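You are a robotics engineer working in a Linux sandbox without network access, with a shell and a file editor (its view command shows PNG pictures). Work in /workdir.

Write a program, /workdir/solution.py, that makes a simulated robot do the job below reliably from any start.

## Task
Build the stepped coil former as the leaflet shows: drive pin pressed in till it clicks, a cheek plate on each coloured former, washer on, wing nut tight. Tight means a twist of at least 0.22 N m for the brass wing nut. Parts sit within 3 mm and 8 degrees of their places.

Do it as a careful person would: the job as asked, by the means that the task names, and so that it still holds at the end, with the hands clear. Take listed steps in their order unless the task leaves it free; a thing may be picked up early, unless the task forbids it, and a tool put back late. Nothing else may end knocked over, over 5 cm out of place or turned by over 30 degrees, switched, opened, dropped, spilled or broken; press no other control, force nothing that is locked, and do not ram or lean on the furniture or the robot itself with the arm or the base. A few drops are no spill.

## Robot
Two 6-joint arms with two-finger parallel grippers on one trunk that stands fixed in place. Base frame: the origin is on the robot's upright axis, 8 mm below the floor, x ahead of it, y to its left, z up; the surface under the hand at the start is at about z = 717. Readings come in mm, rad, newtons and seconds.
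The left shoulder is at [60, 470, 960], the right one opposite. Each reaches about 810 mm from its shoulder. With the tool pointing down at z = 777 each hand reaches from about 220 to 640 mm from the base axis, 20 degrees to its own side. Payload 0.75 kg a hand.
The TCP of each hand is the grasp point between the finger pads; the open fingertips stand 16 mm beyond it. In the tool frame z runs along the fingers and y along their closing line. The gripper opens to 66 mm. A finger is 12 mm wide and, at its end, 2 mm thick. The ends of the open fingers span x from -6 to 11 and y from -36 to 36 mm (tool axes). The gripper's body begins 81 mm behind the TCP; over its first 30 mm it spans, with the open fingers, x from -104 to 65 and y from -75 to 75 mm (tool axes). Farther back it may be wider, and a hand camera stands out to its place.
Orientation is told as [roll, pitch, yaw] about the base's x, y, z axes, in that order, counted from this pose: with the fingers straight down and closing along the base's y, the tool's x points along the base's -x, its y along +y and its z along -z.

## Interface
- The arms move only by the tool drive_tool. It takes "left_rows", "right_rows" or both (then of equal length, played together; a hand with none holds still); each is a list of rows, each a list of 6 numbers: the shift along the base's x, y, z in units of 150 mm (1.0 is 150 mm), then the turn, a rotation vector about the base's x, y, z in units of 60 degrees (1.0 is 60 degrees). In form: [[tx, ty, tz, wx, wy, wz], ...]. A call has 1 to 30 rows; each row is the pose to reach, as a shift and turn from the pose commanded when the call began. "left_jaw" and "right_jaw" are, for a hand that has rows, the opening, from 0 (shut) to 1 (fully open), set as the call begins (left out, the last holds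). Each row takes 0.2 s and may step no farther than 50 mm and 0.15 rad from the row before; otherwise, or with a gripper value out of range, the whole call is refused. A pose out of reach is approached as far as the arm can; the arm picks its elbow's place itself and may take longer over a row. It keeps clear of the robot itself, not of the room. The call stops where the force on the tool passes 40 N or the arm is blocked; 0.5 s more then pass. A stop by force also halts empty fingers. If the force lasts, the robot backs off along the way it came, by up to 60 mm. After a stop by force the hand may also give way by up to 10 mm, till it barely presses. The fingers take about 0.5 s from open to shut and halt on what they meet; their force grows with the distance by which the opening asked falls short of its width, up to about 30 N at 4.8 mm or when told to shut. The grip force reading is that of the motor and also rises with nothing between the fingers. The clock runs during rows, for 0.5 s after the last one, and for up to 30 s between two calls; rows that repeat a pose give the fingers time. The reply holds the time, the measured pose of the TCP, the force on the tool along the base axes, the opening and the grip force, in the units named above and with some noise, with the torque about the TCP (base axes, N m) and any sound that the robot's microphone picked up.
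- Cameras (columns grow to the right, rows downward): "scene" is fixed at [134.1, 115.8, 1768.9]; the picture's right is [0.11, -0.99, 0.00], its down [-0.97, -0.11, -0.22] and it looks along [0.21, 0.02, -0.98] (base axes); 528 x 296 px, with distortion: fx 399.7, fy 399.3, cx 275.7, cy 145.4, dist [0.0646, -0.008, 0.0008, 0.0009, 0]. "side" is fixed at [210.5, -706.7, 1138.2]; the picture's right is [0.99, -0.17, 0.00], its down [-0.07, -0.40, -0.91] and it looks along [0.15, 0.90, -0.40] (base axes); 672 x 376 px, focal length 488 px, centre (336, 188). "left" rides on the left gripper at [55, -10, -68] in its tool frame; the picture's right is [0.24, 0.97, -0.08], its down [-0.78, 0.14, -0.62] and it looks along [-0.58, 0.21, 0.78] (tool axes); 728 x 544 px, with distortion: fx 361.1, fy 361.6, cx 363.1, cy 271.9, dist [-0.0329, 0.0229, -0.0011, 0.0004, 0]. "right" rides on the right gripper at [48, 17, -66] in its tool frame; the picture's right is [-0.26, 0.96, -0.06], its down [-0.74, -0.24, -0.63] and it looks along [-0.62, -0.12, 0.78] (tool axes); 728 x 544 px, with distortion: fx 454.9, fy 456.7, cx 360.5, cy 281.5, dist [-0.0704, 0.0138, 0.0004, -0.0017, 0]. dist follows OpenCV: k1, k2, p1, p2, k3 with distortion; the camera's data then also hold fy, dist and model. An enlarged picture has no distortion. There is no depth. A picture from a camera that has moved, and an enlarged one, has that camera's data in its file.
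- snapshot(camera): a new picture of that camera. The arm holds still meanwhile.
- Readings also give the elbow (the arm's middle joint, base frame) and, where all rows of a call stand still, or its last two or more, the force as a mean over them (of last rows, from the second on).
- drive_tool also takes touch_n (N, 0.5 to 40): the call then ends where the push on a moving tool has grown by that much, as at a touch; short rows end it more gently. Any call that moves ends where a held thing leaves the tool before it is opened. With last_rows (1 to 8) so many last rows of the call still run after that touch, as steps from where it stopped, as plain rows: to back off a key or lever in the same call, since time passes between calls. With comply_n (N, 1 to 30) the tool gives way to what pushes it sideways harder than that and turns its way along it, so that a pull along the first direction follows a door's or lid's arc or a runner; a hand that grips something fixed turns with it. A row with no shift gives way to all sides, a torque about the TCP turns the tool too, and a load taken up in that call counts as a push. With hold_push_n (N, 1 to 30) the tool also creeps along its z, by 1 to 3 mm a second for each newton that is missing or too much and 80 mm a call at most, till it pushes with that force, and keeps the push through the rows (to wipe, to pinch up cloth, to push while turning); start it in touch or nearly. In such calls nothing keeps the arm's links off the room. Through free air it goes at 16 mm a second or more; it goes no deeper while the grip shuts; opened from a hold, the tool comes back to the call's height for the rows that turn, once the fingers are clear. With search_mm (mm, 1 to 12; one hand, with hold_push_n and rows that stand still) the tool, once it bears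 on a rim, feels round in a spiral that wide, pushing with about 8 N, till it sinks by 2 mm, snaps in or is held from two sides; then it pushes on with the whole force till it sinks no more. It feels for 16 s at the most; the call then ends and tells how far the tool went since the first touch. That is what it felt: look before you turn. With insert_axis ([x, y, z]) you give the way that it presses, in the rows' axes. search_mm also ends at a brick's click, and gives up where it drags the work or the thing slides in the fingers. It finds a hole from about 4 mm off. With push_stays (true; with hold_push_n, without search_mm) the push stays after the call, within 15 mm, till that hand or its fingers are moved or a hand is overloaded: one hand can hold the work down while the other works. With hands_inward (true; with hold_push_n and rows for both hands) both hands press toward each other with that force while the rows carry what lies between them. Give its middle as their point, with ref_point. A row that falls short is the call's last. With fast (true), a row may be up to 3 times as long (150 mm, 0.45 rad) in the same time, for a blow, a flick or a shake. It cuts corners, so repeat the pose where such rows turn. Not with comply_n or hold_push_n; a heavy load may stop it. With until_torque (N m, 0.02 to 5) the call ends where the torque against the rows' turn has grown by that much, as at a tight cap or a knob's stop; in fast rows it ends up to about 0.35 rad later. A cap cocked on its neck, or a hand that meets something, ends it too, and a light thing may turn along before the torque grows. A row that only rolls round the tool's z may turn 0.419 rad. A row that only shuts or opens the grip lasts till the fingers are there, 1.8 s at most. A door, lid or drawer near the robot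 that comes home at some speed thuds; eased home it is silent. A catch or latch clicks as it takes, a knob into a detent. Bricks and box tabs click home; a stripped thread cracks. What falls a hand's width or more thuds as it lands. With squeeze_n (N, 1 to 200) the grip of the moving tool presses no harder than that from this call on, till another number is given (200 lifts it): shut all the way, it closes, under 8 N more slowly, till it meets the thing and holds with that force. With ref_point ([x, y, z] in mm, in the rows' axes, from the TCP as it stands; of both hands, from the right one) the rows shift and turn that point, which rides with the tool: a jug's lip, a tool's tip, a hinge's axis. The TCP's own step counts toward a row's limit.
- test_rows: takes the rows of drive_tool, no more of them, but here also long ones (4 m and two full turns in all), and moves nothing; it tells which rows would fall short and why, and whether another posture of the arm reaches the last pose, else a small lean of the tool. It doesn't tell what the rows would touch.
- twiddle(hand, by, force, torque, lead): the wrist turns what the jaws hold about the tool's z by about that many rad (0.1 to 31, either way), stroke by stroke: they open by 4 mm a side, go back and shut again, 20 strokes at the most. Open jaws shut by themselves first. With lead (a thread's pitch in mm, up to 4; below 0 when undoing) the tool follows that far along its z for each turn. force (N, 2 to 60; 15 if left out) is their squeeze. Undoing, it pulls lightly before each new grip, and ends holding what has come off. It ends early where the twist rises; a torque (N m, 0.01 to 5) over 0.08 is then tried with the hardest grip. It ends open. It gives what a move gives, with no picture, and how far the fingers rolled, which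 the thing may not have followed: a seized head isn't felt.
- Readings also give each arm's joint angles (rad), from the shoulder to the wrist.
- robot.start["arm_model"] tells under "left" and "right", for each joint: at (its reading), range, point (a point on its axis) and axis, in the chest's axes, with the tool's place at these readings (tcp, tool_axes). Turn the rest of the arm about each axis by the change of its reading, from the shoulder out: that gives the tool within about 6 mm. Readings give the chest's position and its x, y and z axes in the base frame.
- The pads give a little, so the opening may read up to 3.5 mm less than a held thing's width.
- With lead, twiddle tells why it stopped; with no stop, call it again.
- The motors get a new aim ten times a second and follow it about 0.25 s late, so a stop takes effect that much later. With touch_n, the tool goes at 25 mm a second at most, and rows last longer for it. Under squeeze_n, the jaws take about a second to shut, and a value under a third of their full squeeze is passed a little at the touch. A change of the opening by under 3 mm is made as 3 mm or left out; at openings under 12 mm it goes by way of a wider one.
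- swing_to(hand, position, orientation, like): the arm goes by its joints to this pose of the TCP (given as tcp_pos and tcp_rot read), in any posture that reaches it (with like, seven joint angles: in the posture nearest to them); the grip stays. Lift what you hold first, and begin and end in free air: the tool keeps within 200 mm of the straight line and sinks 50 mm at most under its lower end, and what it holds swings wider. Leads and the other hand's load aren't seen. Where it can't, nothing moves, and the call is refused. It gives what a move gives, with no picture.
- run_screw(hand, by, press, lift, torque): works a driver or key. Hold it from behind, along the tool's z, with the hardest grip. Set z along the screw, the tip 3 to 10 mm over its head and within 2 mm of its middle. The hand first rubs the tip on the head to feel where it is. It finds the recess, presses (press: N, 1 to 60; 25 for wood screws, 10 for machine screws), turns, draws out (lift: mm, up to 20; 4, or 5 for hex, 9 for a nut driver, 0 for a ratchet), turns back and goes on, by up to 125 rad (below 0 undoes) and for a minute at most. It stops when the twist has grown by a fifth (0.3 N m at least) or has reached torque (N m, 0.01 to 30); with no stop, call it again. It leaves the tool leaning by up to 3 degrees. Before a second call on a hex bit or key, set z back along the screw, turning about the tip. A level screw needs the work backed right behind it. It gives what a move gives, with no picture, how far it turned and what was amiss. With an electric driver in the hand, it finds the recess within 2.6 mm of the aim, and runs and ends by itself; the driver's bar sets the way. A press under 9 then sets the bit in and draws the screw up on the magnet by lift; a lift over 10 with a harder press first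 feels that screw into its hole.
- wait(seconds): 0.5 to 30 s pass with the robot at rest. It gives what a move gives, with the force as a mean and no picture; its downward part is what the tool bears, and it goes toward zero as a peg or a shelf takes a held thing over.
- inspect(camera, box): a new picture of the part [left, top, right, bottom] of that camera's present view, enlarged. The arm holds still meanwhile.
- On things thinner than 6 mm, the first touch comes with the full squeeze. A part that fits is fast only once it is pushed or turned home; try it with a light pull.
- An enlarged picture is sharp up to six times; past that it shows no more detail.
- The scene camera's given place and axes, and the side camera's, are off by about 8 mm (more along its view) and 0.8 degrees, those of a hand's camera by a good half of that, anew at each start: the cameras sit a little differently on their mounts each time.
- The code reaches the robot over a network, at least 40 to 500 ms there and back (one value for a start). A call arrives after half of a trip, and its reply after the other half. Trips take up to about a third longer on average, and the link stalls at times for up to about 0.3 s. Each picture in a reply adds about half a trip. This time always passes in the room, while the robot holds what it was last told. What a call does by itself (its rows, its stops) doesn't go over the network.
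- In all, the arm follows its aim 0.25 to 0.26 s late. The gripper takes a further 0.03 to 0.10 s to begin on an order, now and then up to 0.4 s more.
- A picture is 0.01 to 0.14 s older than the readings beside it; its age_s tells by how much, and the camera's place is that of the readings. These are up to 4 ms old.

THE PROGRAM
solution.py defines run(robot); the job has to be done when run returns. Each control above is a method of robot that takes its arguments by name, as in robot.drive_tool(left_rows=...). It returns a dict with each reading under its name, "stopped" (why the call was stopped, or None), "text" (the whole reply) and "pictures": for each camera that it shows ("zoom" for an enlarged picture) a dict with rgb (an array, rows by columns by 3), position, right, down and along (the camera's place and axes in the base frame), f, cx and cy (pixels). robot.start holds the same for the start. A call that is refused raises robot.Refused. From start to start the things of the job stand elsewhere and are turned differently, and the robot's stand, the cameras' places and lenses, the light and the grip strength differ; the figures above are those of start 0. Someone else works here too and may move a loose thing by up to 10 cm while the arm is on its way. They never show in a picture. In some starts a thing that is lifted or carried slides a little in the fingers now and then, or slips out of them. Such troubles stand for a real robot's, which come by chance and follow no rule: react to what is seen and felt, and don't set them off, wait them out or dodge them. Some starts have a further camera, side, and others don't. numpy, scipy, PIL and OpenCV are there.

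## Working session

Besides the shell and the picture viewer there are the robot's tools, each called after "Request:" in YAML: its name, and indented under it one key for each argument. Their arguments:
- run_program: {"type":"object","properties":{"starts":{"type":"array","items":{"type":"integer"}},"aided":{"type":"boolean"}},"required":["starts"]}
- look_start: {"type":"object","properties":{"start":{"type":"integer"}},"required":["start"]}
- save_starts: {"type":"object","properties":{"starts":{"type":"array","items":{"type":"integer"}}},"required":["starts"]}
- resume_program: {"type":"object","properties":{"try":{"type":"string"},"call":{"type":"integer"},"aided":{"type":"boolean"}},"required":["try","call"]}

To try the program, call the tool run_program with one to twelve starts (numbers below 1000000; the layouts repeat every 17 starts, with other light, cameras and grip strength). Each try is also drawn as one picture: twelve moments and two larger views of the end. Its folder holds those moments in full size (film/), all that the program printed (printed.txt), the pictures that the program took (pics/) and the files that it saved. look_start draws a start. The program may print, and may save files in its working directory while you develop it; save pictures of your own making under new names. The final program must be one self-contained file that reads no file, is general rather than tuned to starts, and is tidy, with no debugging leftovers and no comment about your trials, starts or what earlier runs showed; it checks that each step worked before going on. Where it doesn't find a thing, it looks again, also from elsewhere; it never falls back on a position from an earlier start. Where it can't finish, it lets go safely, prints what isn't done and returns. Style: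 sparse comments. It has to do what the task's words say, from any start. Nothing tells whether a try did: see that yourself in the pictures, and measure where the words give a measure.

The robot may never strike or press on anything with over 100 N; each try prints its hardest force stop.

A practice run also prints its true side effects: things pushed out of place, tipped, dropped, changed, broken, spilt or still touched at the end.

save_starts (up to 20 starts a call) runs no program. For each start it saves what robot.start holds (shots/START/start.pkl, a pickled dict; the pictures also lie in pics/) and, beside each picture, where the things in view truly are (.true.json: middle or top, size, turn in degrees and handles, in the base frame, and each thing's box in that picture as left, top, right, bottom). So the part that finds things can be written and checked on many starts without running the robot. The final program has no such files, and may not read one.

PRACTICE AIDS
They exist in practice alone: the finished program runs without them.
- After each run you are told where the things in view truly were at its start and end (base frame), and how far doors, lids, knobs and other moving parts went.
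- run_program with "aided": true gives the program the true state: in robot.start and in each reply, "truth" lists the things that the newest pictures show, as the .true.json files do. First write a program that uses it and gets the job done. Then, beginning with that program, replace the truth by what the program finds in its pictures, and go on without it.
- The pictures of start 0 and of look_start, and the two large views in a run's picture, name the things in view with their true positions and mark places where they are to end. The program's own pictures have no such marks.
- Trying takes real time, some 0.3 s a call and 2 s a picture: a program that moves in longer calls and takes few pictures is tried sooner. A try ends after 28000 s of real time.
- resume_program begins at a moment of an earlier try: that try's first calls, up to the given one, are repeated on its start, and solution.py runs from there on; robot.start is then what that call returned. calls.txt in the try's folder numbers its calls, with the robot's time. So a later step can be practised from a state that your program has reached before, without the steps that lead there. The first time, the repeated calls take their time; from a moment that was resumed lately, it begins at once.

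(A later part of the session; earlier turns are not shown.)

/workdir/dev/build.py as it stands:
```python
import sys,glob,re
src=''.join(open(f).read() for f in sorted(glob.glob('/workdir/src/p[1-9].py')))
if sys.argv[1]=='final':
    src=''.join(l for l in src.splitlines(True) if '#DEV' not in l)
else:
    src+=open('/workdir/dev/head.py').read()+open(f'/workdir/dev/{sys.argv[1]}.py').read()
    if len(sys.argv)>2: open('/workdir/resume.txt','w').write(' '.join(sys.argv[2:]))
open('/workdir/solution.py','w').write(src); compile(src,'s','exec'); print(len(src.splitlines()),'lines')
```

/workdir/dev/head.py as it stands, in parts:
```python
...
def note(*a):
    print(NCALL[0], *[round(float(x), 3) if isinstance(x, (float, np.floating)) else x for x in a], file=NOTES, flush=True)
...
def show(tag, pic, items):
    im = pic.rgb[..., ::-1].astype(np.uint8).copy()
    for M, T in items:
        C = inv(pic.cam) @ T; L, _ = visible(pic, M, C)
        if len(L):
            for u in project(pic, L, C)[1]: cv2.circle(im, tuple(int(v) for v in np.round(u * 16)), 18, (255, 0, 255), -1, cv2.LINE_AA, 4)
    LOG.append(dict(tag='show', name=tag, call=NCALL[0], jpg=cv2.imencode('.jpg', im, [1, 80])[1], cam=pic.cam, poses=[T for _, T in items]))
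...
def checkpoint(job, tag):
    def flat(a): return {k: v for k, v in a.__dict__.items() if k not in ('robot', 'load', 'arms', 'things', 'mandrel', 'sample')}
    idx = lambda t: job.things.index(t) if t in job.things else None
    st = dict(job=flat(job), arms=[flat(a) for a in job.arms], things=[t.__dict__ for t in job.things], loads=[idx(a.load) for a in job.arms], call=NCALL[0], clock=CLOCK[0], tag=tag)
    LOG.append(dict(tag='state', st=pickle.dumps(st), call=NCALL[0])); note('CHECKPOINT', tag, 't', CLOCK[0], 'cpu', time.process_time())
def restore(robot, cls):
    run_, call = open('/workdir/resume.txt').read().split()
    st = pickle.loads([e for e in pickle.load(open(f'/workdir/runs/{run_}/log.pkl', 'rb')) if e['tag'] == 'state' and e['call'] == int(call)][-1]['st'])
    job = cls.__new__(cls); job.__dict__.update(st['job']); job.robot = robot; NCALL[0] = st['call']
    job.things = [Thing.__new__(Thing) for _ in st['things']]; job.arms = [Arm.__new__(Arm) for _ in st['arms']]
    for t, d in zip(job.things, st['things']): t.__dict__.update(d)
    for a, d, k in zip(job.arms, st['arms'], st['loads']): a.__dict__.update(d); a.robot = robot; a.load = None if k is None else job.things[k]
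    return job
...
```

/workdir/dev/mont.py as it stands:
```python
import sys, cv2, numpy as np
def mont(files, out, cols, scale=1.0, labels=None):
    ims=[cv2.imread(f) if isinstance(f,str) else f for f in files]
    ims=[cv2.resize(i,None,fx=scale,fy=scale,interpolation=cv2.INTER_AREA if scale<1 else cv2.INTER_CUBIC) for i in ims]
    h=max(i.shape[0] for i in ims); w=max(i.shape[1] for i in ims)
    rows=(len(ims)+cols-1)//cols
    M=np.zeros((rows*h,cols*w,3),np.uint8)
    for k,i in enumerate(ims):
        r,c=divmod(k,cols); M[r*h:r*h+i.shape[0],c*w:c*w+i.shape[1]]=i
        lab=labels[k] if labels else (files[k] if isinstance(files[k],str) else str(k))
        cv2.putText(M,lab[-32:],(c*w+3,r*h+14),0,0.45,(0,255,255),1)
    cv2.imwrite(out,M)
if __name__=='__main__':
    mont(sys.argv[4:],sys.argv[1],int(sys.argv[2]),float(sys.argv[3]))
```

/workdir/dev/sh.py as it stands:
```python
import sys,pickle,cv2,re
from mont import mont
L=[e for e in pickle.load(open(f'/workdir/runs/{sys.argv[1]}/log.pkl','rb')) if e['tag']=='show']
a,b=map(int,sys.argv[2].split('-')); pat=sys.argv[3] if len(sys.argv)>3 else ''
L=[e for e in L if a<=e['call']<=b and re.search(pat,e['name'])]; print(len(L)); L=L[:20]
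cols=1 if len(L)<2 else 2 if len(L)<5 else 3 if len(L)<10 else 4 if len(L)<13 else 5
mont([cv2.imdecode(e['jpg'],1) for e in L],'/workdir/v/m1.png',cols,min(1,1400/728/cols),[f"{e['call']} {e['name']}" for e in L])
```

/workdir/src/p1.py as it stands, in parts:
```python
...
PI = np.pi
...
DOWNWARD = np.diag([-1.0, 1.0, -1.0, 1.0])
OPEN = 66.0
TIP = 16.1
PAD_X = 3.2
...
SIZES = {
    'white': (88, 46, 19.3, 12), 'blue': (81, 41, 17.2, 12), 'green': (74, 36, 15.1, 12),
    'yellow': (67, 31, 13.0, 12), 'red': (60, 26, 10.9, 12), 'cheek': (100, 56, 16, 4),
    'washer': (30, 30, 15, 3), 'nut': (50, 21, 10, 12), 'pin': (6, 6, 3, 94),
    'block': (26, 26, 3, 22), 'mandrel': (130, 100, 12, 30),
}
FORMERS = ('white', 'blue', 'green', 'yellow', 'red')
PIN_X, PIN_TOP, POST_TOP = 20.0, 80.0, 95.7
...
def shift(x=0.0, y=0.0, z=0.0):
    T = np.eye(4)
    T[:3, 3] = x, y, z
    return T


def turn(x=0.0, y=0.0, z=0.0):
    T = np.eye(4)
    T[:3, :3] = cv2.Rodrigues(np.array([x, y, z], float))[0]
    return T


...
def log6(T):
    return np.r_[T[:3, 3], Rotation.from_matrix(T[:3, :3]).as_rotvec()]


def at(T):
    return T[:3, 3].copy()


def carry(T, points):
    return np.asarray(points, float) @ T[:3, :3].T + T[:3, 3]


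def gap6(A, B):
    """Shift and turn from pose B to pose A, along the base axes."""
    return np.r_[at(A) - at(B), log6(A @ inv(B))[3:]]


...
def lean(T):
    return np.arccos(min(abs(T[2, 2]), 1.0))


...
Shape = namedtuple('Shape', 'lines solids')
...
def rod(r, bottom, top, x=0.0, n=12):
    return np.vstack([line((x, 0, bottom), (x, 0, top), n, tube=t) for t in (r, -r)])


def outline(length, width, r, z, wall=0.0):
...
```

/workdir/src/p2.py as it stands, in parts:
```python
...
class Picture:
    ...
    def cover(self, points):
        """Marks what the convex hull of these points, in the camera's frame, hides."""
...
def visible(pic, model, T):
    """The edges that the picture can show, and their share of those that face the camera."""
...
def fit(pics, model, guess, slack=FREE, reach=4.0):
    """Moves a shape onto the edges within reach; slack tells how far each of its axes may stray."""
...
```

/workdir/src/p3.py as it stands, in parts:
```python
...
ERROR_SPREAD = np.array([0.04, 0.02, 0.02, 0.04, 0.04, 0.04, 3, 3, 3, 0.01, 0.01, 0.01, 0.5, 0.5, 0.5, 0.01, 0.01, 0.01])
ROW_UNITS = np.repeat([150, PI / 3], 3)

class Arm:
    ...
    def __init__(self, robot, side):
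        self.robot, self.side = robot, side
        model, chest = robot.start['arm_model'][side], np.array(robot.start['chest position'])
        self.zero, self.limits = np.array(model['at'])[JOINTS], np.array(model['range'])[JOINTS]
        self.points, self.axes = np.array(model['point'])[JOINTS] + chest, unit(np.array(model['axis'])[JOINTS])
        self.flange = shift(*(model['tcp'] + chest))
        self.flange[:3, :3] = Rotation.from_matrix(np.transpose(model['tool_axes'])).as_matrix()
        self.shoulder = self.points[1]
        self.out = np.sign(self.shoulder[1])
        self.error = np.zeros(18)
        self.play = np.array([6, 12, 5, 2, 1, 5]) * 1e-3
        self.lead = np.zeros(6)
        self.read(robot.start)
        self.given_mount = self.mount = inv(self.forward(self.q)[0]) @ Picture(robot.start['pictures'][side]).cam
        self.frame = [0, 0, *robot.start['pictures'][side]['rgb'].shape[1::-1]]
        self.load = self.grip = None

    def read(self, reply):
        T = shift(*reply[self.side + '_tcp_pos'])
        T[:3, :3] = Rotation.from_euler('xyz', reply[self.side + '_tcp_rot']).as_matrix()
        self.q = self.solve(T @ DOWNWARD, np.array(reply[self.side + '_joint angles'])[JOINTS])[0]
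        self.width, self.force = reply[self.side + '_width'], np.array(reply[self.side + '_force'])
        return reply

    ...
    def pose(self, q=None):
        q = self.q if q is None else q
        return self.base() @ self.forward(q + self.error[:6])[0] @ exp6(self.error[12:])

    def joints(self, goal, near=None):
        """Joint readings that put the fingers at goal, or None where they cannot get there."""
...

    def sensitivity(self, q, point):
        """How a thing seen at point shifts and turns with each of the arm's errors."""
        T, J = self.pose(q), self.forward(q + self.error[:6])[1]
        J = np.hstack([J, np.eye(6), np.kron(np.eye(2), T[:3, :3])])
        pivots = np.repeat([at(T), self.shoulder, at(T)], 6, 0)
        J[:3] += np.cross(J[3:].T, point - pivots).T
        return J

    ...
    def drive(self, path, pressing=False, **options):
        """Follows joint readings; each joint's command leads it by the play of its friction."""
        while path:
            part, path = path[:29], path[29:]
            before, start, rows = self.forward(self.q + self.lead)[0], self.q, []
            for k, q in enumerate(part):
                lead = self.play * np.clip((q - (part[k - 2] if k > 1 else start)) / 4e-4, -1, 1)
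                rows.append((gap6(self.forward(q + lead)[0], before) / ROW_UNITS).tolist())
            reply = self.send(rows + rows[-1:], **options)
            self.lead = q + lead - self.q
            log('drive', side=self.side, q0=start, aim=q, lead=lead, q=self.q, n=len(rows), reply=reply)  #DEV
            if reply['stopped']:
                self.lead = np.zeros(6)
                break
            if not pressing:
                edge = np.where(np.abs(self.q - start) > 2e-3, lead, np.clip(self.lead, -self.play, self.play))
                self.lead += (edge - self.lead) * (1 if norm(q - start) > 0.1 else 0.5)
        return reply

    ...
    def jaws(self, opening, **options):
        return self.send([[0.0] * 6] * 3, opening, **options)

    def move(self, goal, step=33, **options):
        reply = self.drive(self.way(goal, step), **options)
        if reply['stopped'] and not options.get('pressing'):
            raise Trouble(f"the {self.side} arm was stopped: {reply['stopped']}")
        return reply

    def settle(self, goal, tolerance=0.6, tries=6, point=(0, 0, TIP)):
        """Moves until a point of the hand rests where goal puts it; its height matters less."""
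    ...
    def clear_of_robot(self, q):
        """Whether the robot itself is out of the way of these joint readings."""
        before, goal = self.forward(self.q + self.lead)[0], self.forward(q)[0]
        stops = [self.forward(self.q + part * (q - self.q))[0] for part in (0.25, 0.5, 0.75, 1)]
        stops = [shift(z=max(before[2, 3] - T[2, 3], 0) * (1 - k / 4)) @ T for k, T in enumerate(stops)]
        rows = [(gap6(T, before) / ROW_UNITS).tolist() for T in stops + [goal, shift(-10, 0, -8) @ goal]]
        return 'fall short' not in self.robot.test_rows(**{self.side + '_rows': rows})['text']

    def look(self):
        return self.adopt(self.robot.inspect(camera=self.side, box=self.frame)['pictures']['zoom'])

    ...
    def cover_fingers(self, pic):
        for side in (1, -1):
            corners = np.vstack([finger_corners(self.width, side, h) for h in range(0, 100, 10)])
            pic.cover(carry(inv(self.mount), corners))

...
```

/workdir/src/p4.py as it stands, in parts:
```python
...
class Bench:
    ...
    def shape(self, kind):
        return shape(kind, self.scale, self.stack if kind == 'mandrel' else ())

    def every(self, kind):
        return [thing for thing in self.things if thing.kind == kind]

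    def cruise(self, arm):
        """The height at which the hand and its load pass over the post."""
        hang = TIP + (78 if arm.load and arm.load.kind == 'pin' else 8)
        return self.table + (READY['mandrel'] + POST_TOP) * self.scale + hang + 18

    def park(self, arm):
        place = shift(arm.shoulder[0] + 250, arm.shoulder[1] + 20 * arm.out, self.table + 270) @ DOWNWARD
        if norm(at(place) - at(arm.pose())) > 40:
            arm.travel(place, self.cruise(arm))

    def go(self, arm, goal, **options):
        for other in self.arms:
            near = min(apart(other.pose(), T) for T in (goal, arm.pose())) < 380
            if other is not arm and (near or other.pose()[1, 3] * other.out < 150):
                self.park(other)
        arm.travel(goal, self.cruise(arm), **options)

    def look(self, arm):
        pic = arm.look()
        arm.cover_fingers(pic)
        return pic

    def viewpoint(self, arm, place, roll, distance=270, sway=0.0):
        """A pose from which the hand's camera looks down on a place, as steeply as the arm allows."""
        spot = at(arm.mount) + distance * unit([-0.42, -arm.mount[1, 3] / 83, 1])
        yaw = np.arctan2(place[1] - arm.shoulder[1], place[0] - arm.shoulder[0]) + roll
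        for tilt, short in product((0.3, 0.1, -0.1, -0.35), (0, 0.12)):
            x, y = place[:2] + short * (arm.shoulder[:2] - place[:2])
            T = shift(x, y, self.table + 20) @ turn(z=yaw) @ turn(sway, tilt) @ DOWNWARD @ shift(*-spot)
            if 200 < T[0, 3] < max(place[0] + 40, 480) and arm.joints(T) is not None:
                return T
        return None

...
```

```bash
cd /workdir && python3 - <<'EOF'
s=open('src/p3.py').read()
s=s.replace("        self.play = np.array([6, 12, 5, 2, 1, 5]) * 1e-3\n        self.lead = np.zeros(6)\n","        self.lead, self.moves_here = np.zeros(6), 0\n")
s=s.replace("ROW_UNITS =","PLAY = np.array([5.3, 13, 6.7, 1.6, 1.7, 4.5]) / 1000\nROW_UNITS =").replace("self.play","PLAY")
s=s.replace("""                self.lead += (edge - self.lead) * (1 if norm(q - start) > 0.1 else 0.5)""","""                self.moves_here = 1 if norm(q - start) > 0.15 else min(self.moves_here + 1, 3)
                self.lead += (edge - self.lead) / self.moves_here""")
s=s.replace("edge = np.where(np.abs(self.q - start) > 2e-3, lead, np.clip(self.lead, -PLAY, PLAY))\n                self.moves","self.moves").replace("(edge - self.lead)","(lead - self.lead)")
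s=s.replace("    def sensitivity(self",'''    def strain(self, goal):
        """How awkward a pose is for the arm; infinite out of reach."""
        q = self.joints(goal)
        if q is None or abs(q[5]) > 2.8:
            return np.inf
        stretch = norm(carry(goal @ inv(self.flange), self.points[4]) - self.shoulder)
        return 0.02 * q[5] ** 2 + max(stretch - 560, 0) ** 2 / 400 + 3 * max(0.6 - q[4], 0) + 0.5 * abs(q[3])

    def sensitivity(self''')
open('src/p3.py','w').write(s)
s=open('src/p4.py').read()
s=s.replace("""        arm.cover_fingers(pic)
        return pic
""","""        arm.cover_fingers(pic)
        return pic

    def hull(self, kind):
        length, width, r, height = np.array(SIZES[kind]) * self.scale
        return np.vstack([outline(length, width, 0.99 * r, z)[:, :3] for z in (0, -height)])

    def cover_load(self, pic):
        arm = pic.arm
        if arm.load:
            pic.cover(carry(inv(arm.mount) @ arm.held, self.hull(arm.load.kind)))
        return pic
""")
open('src/p4.py','w').write(s)
EOF
sed -i 's/self.load = self.grip = None/self.load = self.held = None/' src/p3.py
sed -i "s/a.__dict__.update(d); a.robot = robot;/a.moves_here = 0; a.__dict__.update(d); a.robot = robot;/" dev/head.py
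cat > src/p5.py <<'EOF'


# ---------------------------------------------------------------- handling

Plan = namedtuple('Plan', 'cost arm spin grip opening')
# Nominal width between the fingers, depth of the fingertips under the top, depth of the contact.
GRIPS = {**{kind: (SIZES[kind][1], 9.5, 5) for kind in FORMERS}, 'cheek': (56, 9, 2), 'washer': (30, 8, 1.5),
         'nut': (20, 9.5, 8), 'pin': (6, 22, 11)}


def hand_clearance(T, width, opening, obstacles):
    """Distance of obstacles from the hand at T while its fingers close from opening to width."""
    x, y, z = carry(inv(T), obstacles).T
    y, height = np.abs(y), TIP - z
    finger = [-6 - 0.2 * height - x, x - 11 - 0.15 * height, width / 2 - y, y - opening / 2 - 2 - 0.44 * height, -height]
    camera = [25 - x, x - 75, y - 40, 65 - height]
    rails = [-45 - x, x - 45, y - 75, 97 - height]
    bracket = [-104 - x, x - 65, y - 35, 97 - height]
    return min(np.max(part, 0).min() for part in (finger, camera, rails, bracket))


class Handler(Bench):
    """Picks things up and carries them."""

    @property
    def mandrel(self):
        return self.every('mandrel')[0]

    def obstacles(self, but):
        points = []
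        for thing in self.things:
            if thing is not but:
                own = self.shape(thing.kind).lines[:, :3]
                if thing.kind in ('pin', 'mandrel'):
                    tall = own[own[:, 2] > (-60 if thing.kind == 'pin' else 20)]
                    own = np.vstack([own] + [tall + [x, y, 6] for x, y in product((-9, 9), repeat=2)])
                points.append(carry(thing.pose, own))
        return np.vstack(points)

    def grip(self, kind, tilt=0.0, slide=0.0):
        """The hand's pose in the frame of a thing that it holds across its y."""
        _, depth, contact = np.array(GRIPS[kind]) * self.scale
        beyond = (depth - contact - 6 * abs(np.sin(tilt))) / np.cos(tilt)
        pad = 0.0 if kind == 'nut' and not tilt else PAD_X
        return shift(slide, 0, -contact) @ turn(y=tilt) @ DOWNWARD @ shift(-pad, 0, beyond - TIP)

    def spins(self, kind):
        count = 16 if kind in ('pin', 'washer') else 2
        return [turn(z=2 * PI * k / count) for k in range(count)]

    def seat(self, kind):
        """Where the next thing belongs, in the mandrel's frame."""
        if kind == 'pin':
            return shift(PIN_X * self.scale, 0, PIN_TOP * self.scale)
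        return shift(z=self.scale * sum(SIZES[k][3] for k in self.stack[1:] + (kind,)))

    def strain(self, arm, T, rise):
        return max(arm.strain(T), arm.strain(shift(z=max(rise, 0)) @ T))

    def best_spin(self, arm, kind, grip):
        """The turn of a held thing on the mandrel that suits the arm best, with its strain."""
        seat = self.mandrel.pose @ self.seat(kind)
        rise = 50 if kind == 'pin' else (POST_TOP + SIZES[kind][3]) * self.scale + 15 - self.seat(kind)[2, 3]
        choices = []
        for spin in self.spins('washer' if kind == 'nut' else kind):
            T = seat @ spin @ grip
            cost = self.strain(arm, T, rise)
            if kind == 'pin':
                post = carry(self.mandrel.pose, rod(0, 0, POST_TOP * self.scale, n=40)[:, :3])
                cost += max(9 - hand_clearance(T, 6, 12, post), 0) + (spin[0, 0] > 0)
            choices.append((cost, spin))
        return min(choices, key=lambda choice: choice[0])

    def plans(self, thing, onward):
        """Ways to take a thing, the best first; onward(arm, grip) prices what is to follow."""
        kind, obstacles, plans = thing.kind, self.obstacles(thing), []
        width = GRIPS[kind][0] * self.scale
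        tilts = [0, 0.25, -0.25, 0.5, -0.5] + [0.75, -0.75] * (kind == 'pin')
        for arm, tilt, slide in product(self.arms, tilts, (0, 10, -10) if kind in FORMERS else (0,)):
            grip = self.grip(kind, tilt, slide)
            price = 4 * abs(tilt) + abs(slide) / 12 + onward(arm, grip)
            for spin in self.spins(kind) if price < np.inf else ():
                T = thing.pose @ spin @ grip
                cost = price + self.strain(arm, T, max(self.cruise(arm) - T[2, 3], 60))
                for spare in (14, 9, 5) if cost < np.inf else ():
                    opening = min(width + spare, OPEN)
                    crowding = max(2 - hand_clearance(T, width, opening, obstacles), 0)
                    plans.append(Plan(cost + crowding / 2 + 5 / spare, arm, spin, grip, opening))
        return sorted(plans, key=lambda plan: plan.cost)

    def choose(self, thing, plans):
        refused = []
        for plan in plans:
            T = thing.pose @ plan.spin @ plan.grip
            if not any(arm is plan.arm and np.allclose(T, other) for arm, other in refused):
                self.make_way(plan.arm, T)
                if plan.arm.clear_of_robot(plan.arm.joints(T)):
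                    note('plan', thing.kind, plan.cost, plan.arm.side, 'tilt', lean(plan.grip), plan.opening, len(refused))  #DEV
                    return plan
                refused.append((plan.arm, T))
        return None

    def refresh(self, thing, pics, slack=None):
        """Updates a thing's pose from pictures; False where they don't show it there."""
        slack = slack or (3, 3, 1.5, *[0.002 if lean(thing.pose) < 0.03 else 0.03] * 2, 0.1)
        f = fit(pics, self.shape(thing.kind), thing.pose, slack, 2.5)
        note('refresh', thing.kind, f.quality, f.shown, gap6(f.pose, thing.pose) * [1, 1, 1, 57, 57, 57])  #DEV
        show(f'{thing.kind} {f.quality:.2f}', pics[-1], [(self.shape(thing.kind), f.pose)])  #DEV
        if f.quality > 0.5:
            thing.pose = f.pose
        return f.quality > 0.5

    def take(self, thing, plan):
        arm = plan.arm
        thing.pose = thing.pose @ plan.spin

        def above(height):
            return shift(z=height) @ thing.pose @ plan.grip

        self.go(arm, above(70), opening=OPEN)
        pics = [self.look(arm)]
        self.refresh(thing, pics)
        arm.move(above(34 if thing.kind == 'pin' else 26), 20)
        pics.append(self.look(arm))
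        self.refresh(thing, pics)
        arm.jaws(plan.opening)
        arm.settle(above(27 if thing.kind == 'pin' else 15), 1.0, 3)
        arm.move(above(0), 6)
        note('at grip', gap6(arm.pose(), above(0)))  #DEV
        arm.jaws(0)
        arm.load, arm.held = thing, inv(arm.pose()) @ thing.pose
        arm.held[1, 3] = 0
        note('width', arm.width, GRIPS[thing.kind][0] * self.scale)  #DEV
        arm.move(shift(z=35) @ arm.pose(), 12)
        return self.check_load(arm)

    def check_load(self, arm):
        pic, thing = self.look(arm), arm.load
        hand = arm.pose(pic.q)
        slack = (1.5, 0.5, 0.5, 0.02, 0.05, 0.01) if thing.kind == 'pin' else (3, 1, 3, 0.02, 0.1, 0.05)
        f = fit([pic], self.shape(thing.kind), hand @ arm.held, slack, 2.5)
        note('held', thing.kind, f.quality, f.shown, log6(inv(hand @ arm.held) @ f.pose) * [1, 1, 1, 57, 57, 57], 'w', arm.width)  #DEV
        show(f'held {f.quality:.2f}', pic, [(self.shape(thing.kind), f.pose)])  #DEV
        arm.held = inv(hand) @ f.pose
        return pic

    def outlook(self, arm, hover, pic):
        """A pose beside hover from which the camera sees the mandrel past the load."""
        model, choices = self.shape('mandrel'), []
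        aim = self.scale * np.array([[0, 0, POST_TOP]] + [[PIN_X, 0, 0]] * (not self.stack))
        key = Shape(model.lines[norm(model.lines[:, None, :3] - aim[-1:], axis=2).min(1) < 6], model.solids)
        for distance, angle in product((0.1, 20, 35, 50, 65, 80), np.arange(12) * PI / 6):
            T = shift(distance * np.cos(angle), distance * np.sin(angle)) @ hover
            C = inv(T @ arm.mount) @ self.mandrel.pose
            choices.append((distance / 150 - visible(pic, model, C)[1] - 0.5 * visible(pic, key, C)[1], T))
        return next(T for _, T in sorted(choices, key=lambda choice: choice[0]) if arm.joints(T) is not None)
EOF
cat > dev/e3.py <<'EOF'
Job=Handler
def main(j):
    thing=j.every('blue')[0]; kind=thing.kind; s=j.scale
    plan=j.choose(thing,j.plans(thing,lambda a,g:j.best_spin(a,kind,g)[0])); arm=plan.arm
    pic=j.cover_load(j.take(thing,plan)); spin=j.best_spin(arm,kind,inv(arm.held))[1]
    def hand(h,x=0,y=0): return shift(x,y)@j.mandrel.pose@shift(z=(POST_TOP+12)*s+h)@spin@inv(arm.held)
    T=j.outlook(arm,hand(15),pic); note('outlook',at(inv(hand(15))@T)); j.go(arm,T); j.refresh(j.mandrel,[j.cover_load(j.check_load(arm))])
    arm.move(hand(12)); checkpoint(j,'hover')
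    for off in [(0,0),(0,0),(0,0),(1,0),(0,1),(-1,0),(0,-1),(2,0),(0,2),(-2,0),(0,-2),(3,0),(0,3),(0,0)]:
        arm.move(hand(5,*off)); arm.settle(hand(2.5,*off),0.7,4)
        r=arm.move(hand(-7,*off),2,pressing=True); note('TRY',off,gap6(arm.pose(),hand(0))[:3],arm.force)
        if off in((3,0),(0,3),(2,0)): h=arm.held; j.check_load(arm); arm.held=h
        if off==(0,0) and NCALL[0]>130: break
        arm.move(hand(6,*off),5,pressing=True)
    for z in (-20,-40,-60,-80,-90):
        if gap6(arm.pose(),hand(0))[2]<-4: r=arm.move(hand(z),5,pressing=True); note('DOWN',z,gap6(arm.pose(),hand(0))[:3],arm.force)
    j.check_load(arm); arm.jaws(60); arm.move(hand(30)); j.stack=('pin','blue'); arm.load=None; j.refresh(j.mandrel,[j.look(arm)])
EOF
python3 - <<'EOF'
s=open('/workdir/src/p4.py').read()
s=s.replace("    def go(self, arm, goal, **options):\n","    def make_way(self, arm, goal):\n").replace("""                self.park(other)
        arm.travel""","""                self.park(other)

    def go(self, arm, goal, **options):
        self.make_way(arm, goal)
        arm.travel""")
open('/workdir/src/p4.py','w').write(s)
EOF
python3 dev/build.py e3 008_start6 46
```

```text
1048 lines
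```

Request:
resume_program:
  try: "008_start6"
  call: 46

```text
start 6: the program ran to its end; ended at 304 s after 103 calls; force stops 0; side effects: none; picture: runs/010_start6/film.png
truly, at the start (base frame, mm): mandrel foot middle [357.0, 19.0, 771.0], turned -92.0 degrees; white former middle [299.0, -100.0, 724.0], turned 89.0 degrees; brown cheek plate middle [360.0, 350.0, 728.0], turned -1.0 degrees; blue former middle [382.0, -117.0, 724.0], turned -115.0 degrees; brown cheek plate middle [358.0, 256.0, 728.0], turned -1.0 degrees; green former middle [258.0, -235.0, 724.0], turned -119.0 degrees; brown cheek plate middle [357.0, 162.0, 728.0], turned -1.0 degrees; yellow former middle [267.0, -380.0, 721.0], turned -90.0 degrees; brown cheek plate middle [240.0, 349.0, 728.0], turned -14.0 degrees; red former middle [341.0, -245.0, 724.0], turned -161.0 degrees; brown cheek plate middle [240.0, 261.0, 728.0], turned 175.0 degrees; wide washer middle [236.0, 163.0, 727.0], turned -92.0 degrees; drive pin middle [235.0, -319.0, 764.0], turned 154.0 degrees; brass wing nut middle [352.0, -182.0, 729.0], turned -27.0 degrees; former board middle [302.0, -231.0, 725.0], turned -98.0 degrees; coil former leaflet middle [650.0, -46.0, 844.0], turned -91.0 degrees
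truly, at the end (base frame, mm): mandrel foot middle [357.0, 19.0, 771.0], turned -93.0 degrees; white former middle [299.0, -100.0, 724.0], turned 89.0 degrees; brown cheek plate middle [360.0, 350.0, 728.0], turned -1.0 degrees; blue former middle [357.0, 18.0, 745.0], turned 88.0 degrees; brown cheek plate middle [358.0, 256.0, 728.0], turned -1.0 degrees; green former middle [258.0, -235.0, 724.0], turned -119.0 degrees; brown cheek plate middle [357.0, 162.0, 728.0], turned -1.0 degrees; yellow former middle [267.0, -380.0, 721.0], turned -90.0 degrees; brown cheek plate middle [240.0, 349.0, 728.0], turned -14.0 degrees; red former middle [341.0, -245.0, 724.0], turned -161.0 degrees; brown cheek plate middle [240.0, 261.0, 728.0], turned 175.0 degrees; wide washer middle [236.0, 163.0, 727.0], turned -92.0 degrees; drive pin middle [235.0, -320.0, 764.0], turned 154.0 degrees; brass wing nut middle [352.0, -182.0, 729.0], turned -27.0 degrees; cheek board middle [298.0, 257.0, 718.0], turned -91.0 degrees; coil former leaflet middle [650.0, -46.0, 844.0], turned -91.0 degrees
```

```bash
cd /workdir; grep -v settle runs/010_start6/notes.txt; python3 dev/sh.py 010_start6 0-999
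```

```text
47 plan blue 1.152 right tilt 0.0 54.143 0
50 refresh blue 1.0 1.0 [-0.04 -0.44  0.22  0.01 -0.   -0.02]
52 refresh blue 1.0 1.0 [-0.   -0.02  0.19  0.01 -0.   -0.01]
57 at grip [-0.51 -1.34  0.35 -0.01  0.    0.  ]
58 width 39.0 40.143
60 held blue 1.0 0.894 [ 0.52 -0.02  0.02 -0.09 -0.02 -0.07] w 39.0
60 outlook [ -1.72 -34.96   0.01]
65 held blue 0.406 0.898 [-0.21 -0.51 -1.8  -0.51 -6.42 -1.49] w 39.0
65 refresh mandrel 0.864 0.604 [-0.26  0.17  0.29 -0.09 -0.06  0.1 ]
66 CHECKPOINT hover t 159.8 cpu 1.936
72 TRY (0, 0) [-0.27  1.98  3.22] [-2.9 -2.5 10.7]
77 TRY (0, 0) [0.94 2.96 1.83] [ 0.5  2.1 11. ]
83 TRY (0, 0) [-0.11 -0.21 -6.93] [0.5 0.7 2. ]
89 TRY (1, 0) [2.61 2.48 2.33] [ 2.2  1.7 11.2]
93 TRY (0, 1) [ 0.48  0.2  -6.05] [0.1 1.  2.9]
96 TRY (-1, 0) [-0.82 -0.41 -5.6 ] [-2.1 -1.8  2.1]
103 TRY (0, -1) [ 0.28 -0.61 -6.26] [0.6 1.3 1.3]
110 TRY (2, 0) [2.71 2.38 2.3 ] [ 2.4  3.1 12.3]
111 held blue 0.991 0.898 [-0.6   0.52 -2.34  0.34 -5.44  1.36] w 39.0
116 TRY (0, 2) [0.87 4.15 1.5 ] [ 2.3  4.1 11.2]
119 TRY (-2, 0) [-0.77 -0.03 -4.42] [1.6 2.  3. ]
124 TRY (0, -2) [-0.02 -0.3  -4.12] [0.  2.5 2.7]
129 TRY (3, 0) [3.61 3.28 1.81] [ 1.2  3.5 11.7]
130 held blue 0.971 0.89 [-0.69  0.51 -2.    0.29 -7.96  1.32] w 39.0
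136 TRY (0, 3) [0.47 4.24 1.18] [-0.4  0.8  8.9]
137 held blue 0.952 0.89 [-0.68  0.52 -2.    0.21 -8.11  1.32] w 39.0
140 TRY (0, 0) [-0.41  0.09 -5.32] [-0.1 -0.6  1.4]
141 DOWN -20 [-0.01 -0.   -8.02] [-1.5 -1.7 14.3]
142 DOWN -40 [  0.59   0.33 -15.91] [ -6.3 -11.2  22.8]
143 DOWN -60 [  0.96   4.15 -22.71] [-11.  -15.2  30. ]
144 DOWN -80 [ -0.14   7.75 -67.69] [-1.5 -2.3  5. ]
145 DOWN -90 [ -0.16   7.67 -78.82] [-1.8  2.4  3.4]
146 held blue 0.123 0.876 [-0.33  0.29  0.7   0.06  3.2   0.08] w 36.7
149 refresh mandrel 0.925 0.966 [-0.22 -0.73  0.36  0.02  0.02  0.46]
149 END t 303.6 cpu 3.583
10
```

View /workdir/v/m1.png

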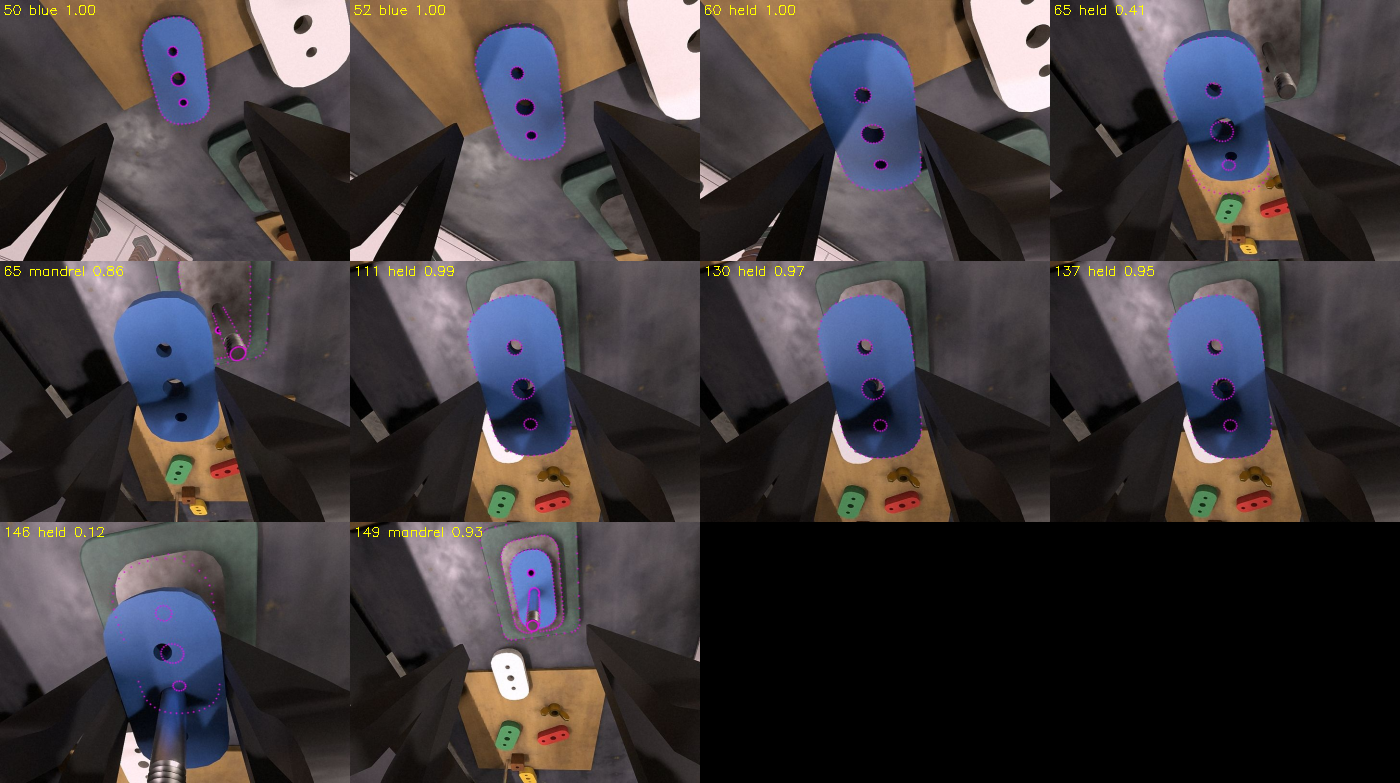

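```bash
cd /workdir && python3 - <<'EOF'
s=open('src/p5.py').read()
s=s.replace("""        f = fit([pic], self.shape(thing.kind), hand @ arm.held, slack, 2.5)
""","""        slides = product((0, 4, -4, 9, -9), (0, 4, -4), np.radians([0, 8, -8, 17, -17, 28, -28]))
        f = None
        for x, z, tilt in sorted(slides, key=lambda slide: norm(np.array(slide) / [4, 4, 0.17])):
            guess = hand @ shift(PAD_X + x, 0, TIP - 4 + z) @ turn(y=tilt) @ shift(-PAD_X, 0, 4 - TIP) @ arm.held
            g = fit([pic], self.shape(thing.kind), guess, slack, 2.5)
            if f is None or g.quality > f.quality + 0.02:
                f = g
            if f.quality > 0.9:
                break
""")
open('src/p5.py','w').write(s)
EOF
python3 dev/build.py e3 008_start6 46
```

```text
1056 lines
```

Request:
resume_program:
  try: "008_start6"
  call: 46

```text
start 6: the program ran to its end; ended at 296 s after 99 calls; force stops 0; side effects: none; picture: runs/011_start6/film.png
truly, at the start (base frame, mm): mandrel foot middle [357.0, 19.0, 771.0], turned -92.0 degrees; white former middle [299.0, -100.0, 724.0], turned 89.0 degrees; brown cheek plate middle [360.0, 350.0, 728.0], turned -1.0 degrees; blue former middle [382.0, -117.0, 724.0], turned -115.0 degrees; brown cheek plate middle [358.0, 256.0, 728.0], turned -1.0 degrees; green former middle [258.0, -235.0, 724.0], turned -119.0 degrees; brown cheek plate middle [357.0, 162.0, 728.0], turned -1.0 degrees; yellow former middle [267.0, -380.0, 721.0], turned -90.0 degrees; brown cheek plate middle [240.0, 349.0, 728.0], turned -14.0 degrees; red former middle [341.0, -245.0, 724.0], turned -161.0 degrees; brown cheek plate middle [240.0, 261.0, 728.0], turned 175.0 degrees; wide washer middle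 [236.0, 163.0, 727.0], turned -92.0 degrees; drive pin middle [235.0, -319.0, 764.0], turned 154.0 degrees; brass wing nut middle [352.0, -182.0, 729.0], turned -27.0 degrees; former board middle [302.0, -231.0, 725.0], turned -98.0 degrees; coil former leaflet middle [650.0, -46.0, 844.0], turned -91.0 degrees
truly, at the end (base frame, mm): mandrel foot middle [357.0, 19.0, 771.0], turned -92.0 degrees; white former middle [299.0, -100.0, 724.0], turned 89.0 degrees; brown cheek plate middle [360.0, 350.0, 728.0], turned -1.0 degrees; blue former middle [358.0, 19.0, 745.0], turned 87.0 degrees; brown cheek plate middle [358.0, 256.0, 728.0], turned -1.0 degrees; green former middle [258.0, -235.0, 724.0], turned -119.0 degrees; brown cheek plate middle [357.0, 162.0, 728.0], turned -1.0 degrees; yellow former middle [267.0, -380.0, 721.0], turned -90.0 degrees; brown cheek plate middle [240.0, 349.0, 728.0], turned -14.0 degrees; red former middle [341.0, -245.0, 724.0], turned -161.0 degrees; brown cheek plate middle [240.0, 261.0, 728.0], turned 175.0 degrees; wide washer middle [236.0, 163.0, 727.0], turned -92.0 degrees; drive pin middle [235.0, -320.0, 764.0], turned 154.0 degrees; brass wing nut middle [352.0, -182.0, 729.0], turned -27.0 degrees; cheek board middle [298.0, 257.0, 718.0], turned -91.0 degrees; coil former leaflet middle [650.0, -46.0, 844.0], turned -91.0 degrees
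```

```bash
cd /workdir; grep -v settle runs/011_start6/notes.txt
```

```text
47 plan blue 1.152 right tilt 0.0 54.143 0
50 refresh blue 1.0 1.0 [-0.12 -0.42  0.18  0.02 -0.   -0.05]
52 refresh blue 1.0 1.0 [ 0.   -0.07  0.16  0.   -0.    0.01]
57 at grip [-0.73 -1.32  0.14 -0.01  0.   -0.  ]
58 width 39.0 40.143
60 held blue 1.0 0.894 [ 0.73 -0.    0.15  0.01 -0.12  0.06] w 39.0
60 outlook [ -1.79 -34.95  -0.09]
65 held blue 0.982 0.894 [ 0.01 -0.   -0.01  0.04 -0.   -0.01] w 39.0
65 refresh mandrel 0.866 0.615 [-0.4  -0.24  0.2  -0.09 -0.03  0.11]
66 CHECKPOINT hover t 159.6 cpu 1.833
70 TRY (0, 0) [ 0.14  0.33 -6.13] [1.  0.7 2.3]
74 TRY (0, 0) [-0.34 -0.58 -5.87] [-1.3 -4.2  0.5]
78 TRY (0, 0) [-0.15 -0.58 -6.16] [-1.1 -3.4  2.6]
82 TRY (1, 0) [ 0.45 -0.38 -8.06] [1.1 2.7 1.4]
85 TRY (0, 1) [ 0.14 -0.37 -7.94] [-1.8 -1.7  0.9]
90 TRY (-1, 0) [-0.15 -0.48 -5.7 ] [-2.2 -1.6  1.7]
97 TRY (0, -1) [-0.26 -0.57 -5.09] [-0.2  1.5  1.2]
101 TRY (2, 0) [2.54 0.71 0.27] [1.6 1.5 9.4]
102 held blue 0.982 0.894 [-0.   -0.01  0.    0.04  0.01 -0.06] w 39.0
107 TRY (0, 2) [ 0.19  2.7  -0.04] [ 2.   3.7 12.1]
110 TRY (-2, 0) [-1.31  0.8  -0.1 ] [0.8 2.1 8.6]
117 TRY (0, -2) [-0.04 -0.48 -5.22] [-0.4  3.5  2.6]
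124 TRY (3, 0) [ 3.33  0.51 -0.  ] [-2.7 -5.   8.8]
125 held blue 0.982 0.894 [-0.   -0.01  0.1   0.01 -0.2  -0.07] w 39.0
130 TRY (0, 3) [ 0.89  3.7  -0.08] [-0.8 -1.3  8. ]
131 held blue 0.982 0.894 [-0.01  0.    0.11  0.07 -0.19 -0.05] w 39.0
136 TRY (0, 0) [ 0.25  0.03 -6.29] [2.  1.  2.2]
137 DOWN -20 [  0.04  -0.45 -18.81] [0.3 1.  2. ]
138 DOWN -40 [ -0.07  -0.41 -37.52] [1.1 0.8 1.7]
139 DOWN -60 [  0.53   0.42 -56.73] [-1.8 -3.6  0.8]
140 DOWN -80 [  0.4    0.28 -76.34] [-1.  -1.4  1.2]
141 DOWN -90 [  0.9    0.29 -85.07] [-0.7 -1.4  3. ]
142 held blue 0.773 0.894 [-0.01 -0.01  0.11  0.04 -0.28 -0.11] w 39.0
145 refresh mandrel 0.954 0.912 [ 0.62  0.42  0.13  0.04 -0.04 -0.3 ]
145 END t 295.3 cpu 4.917
```

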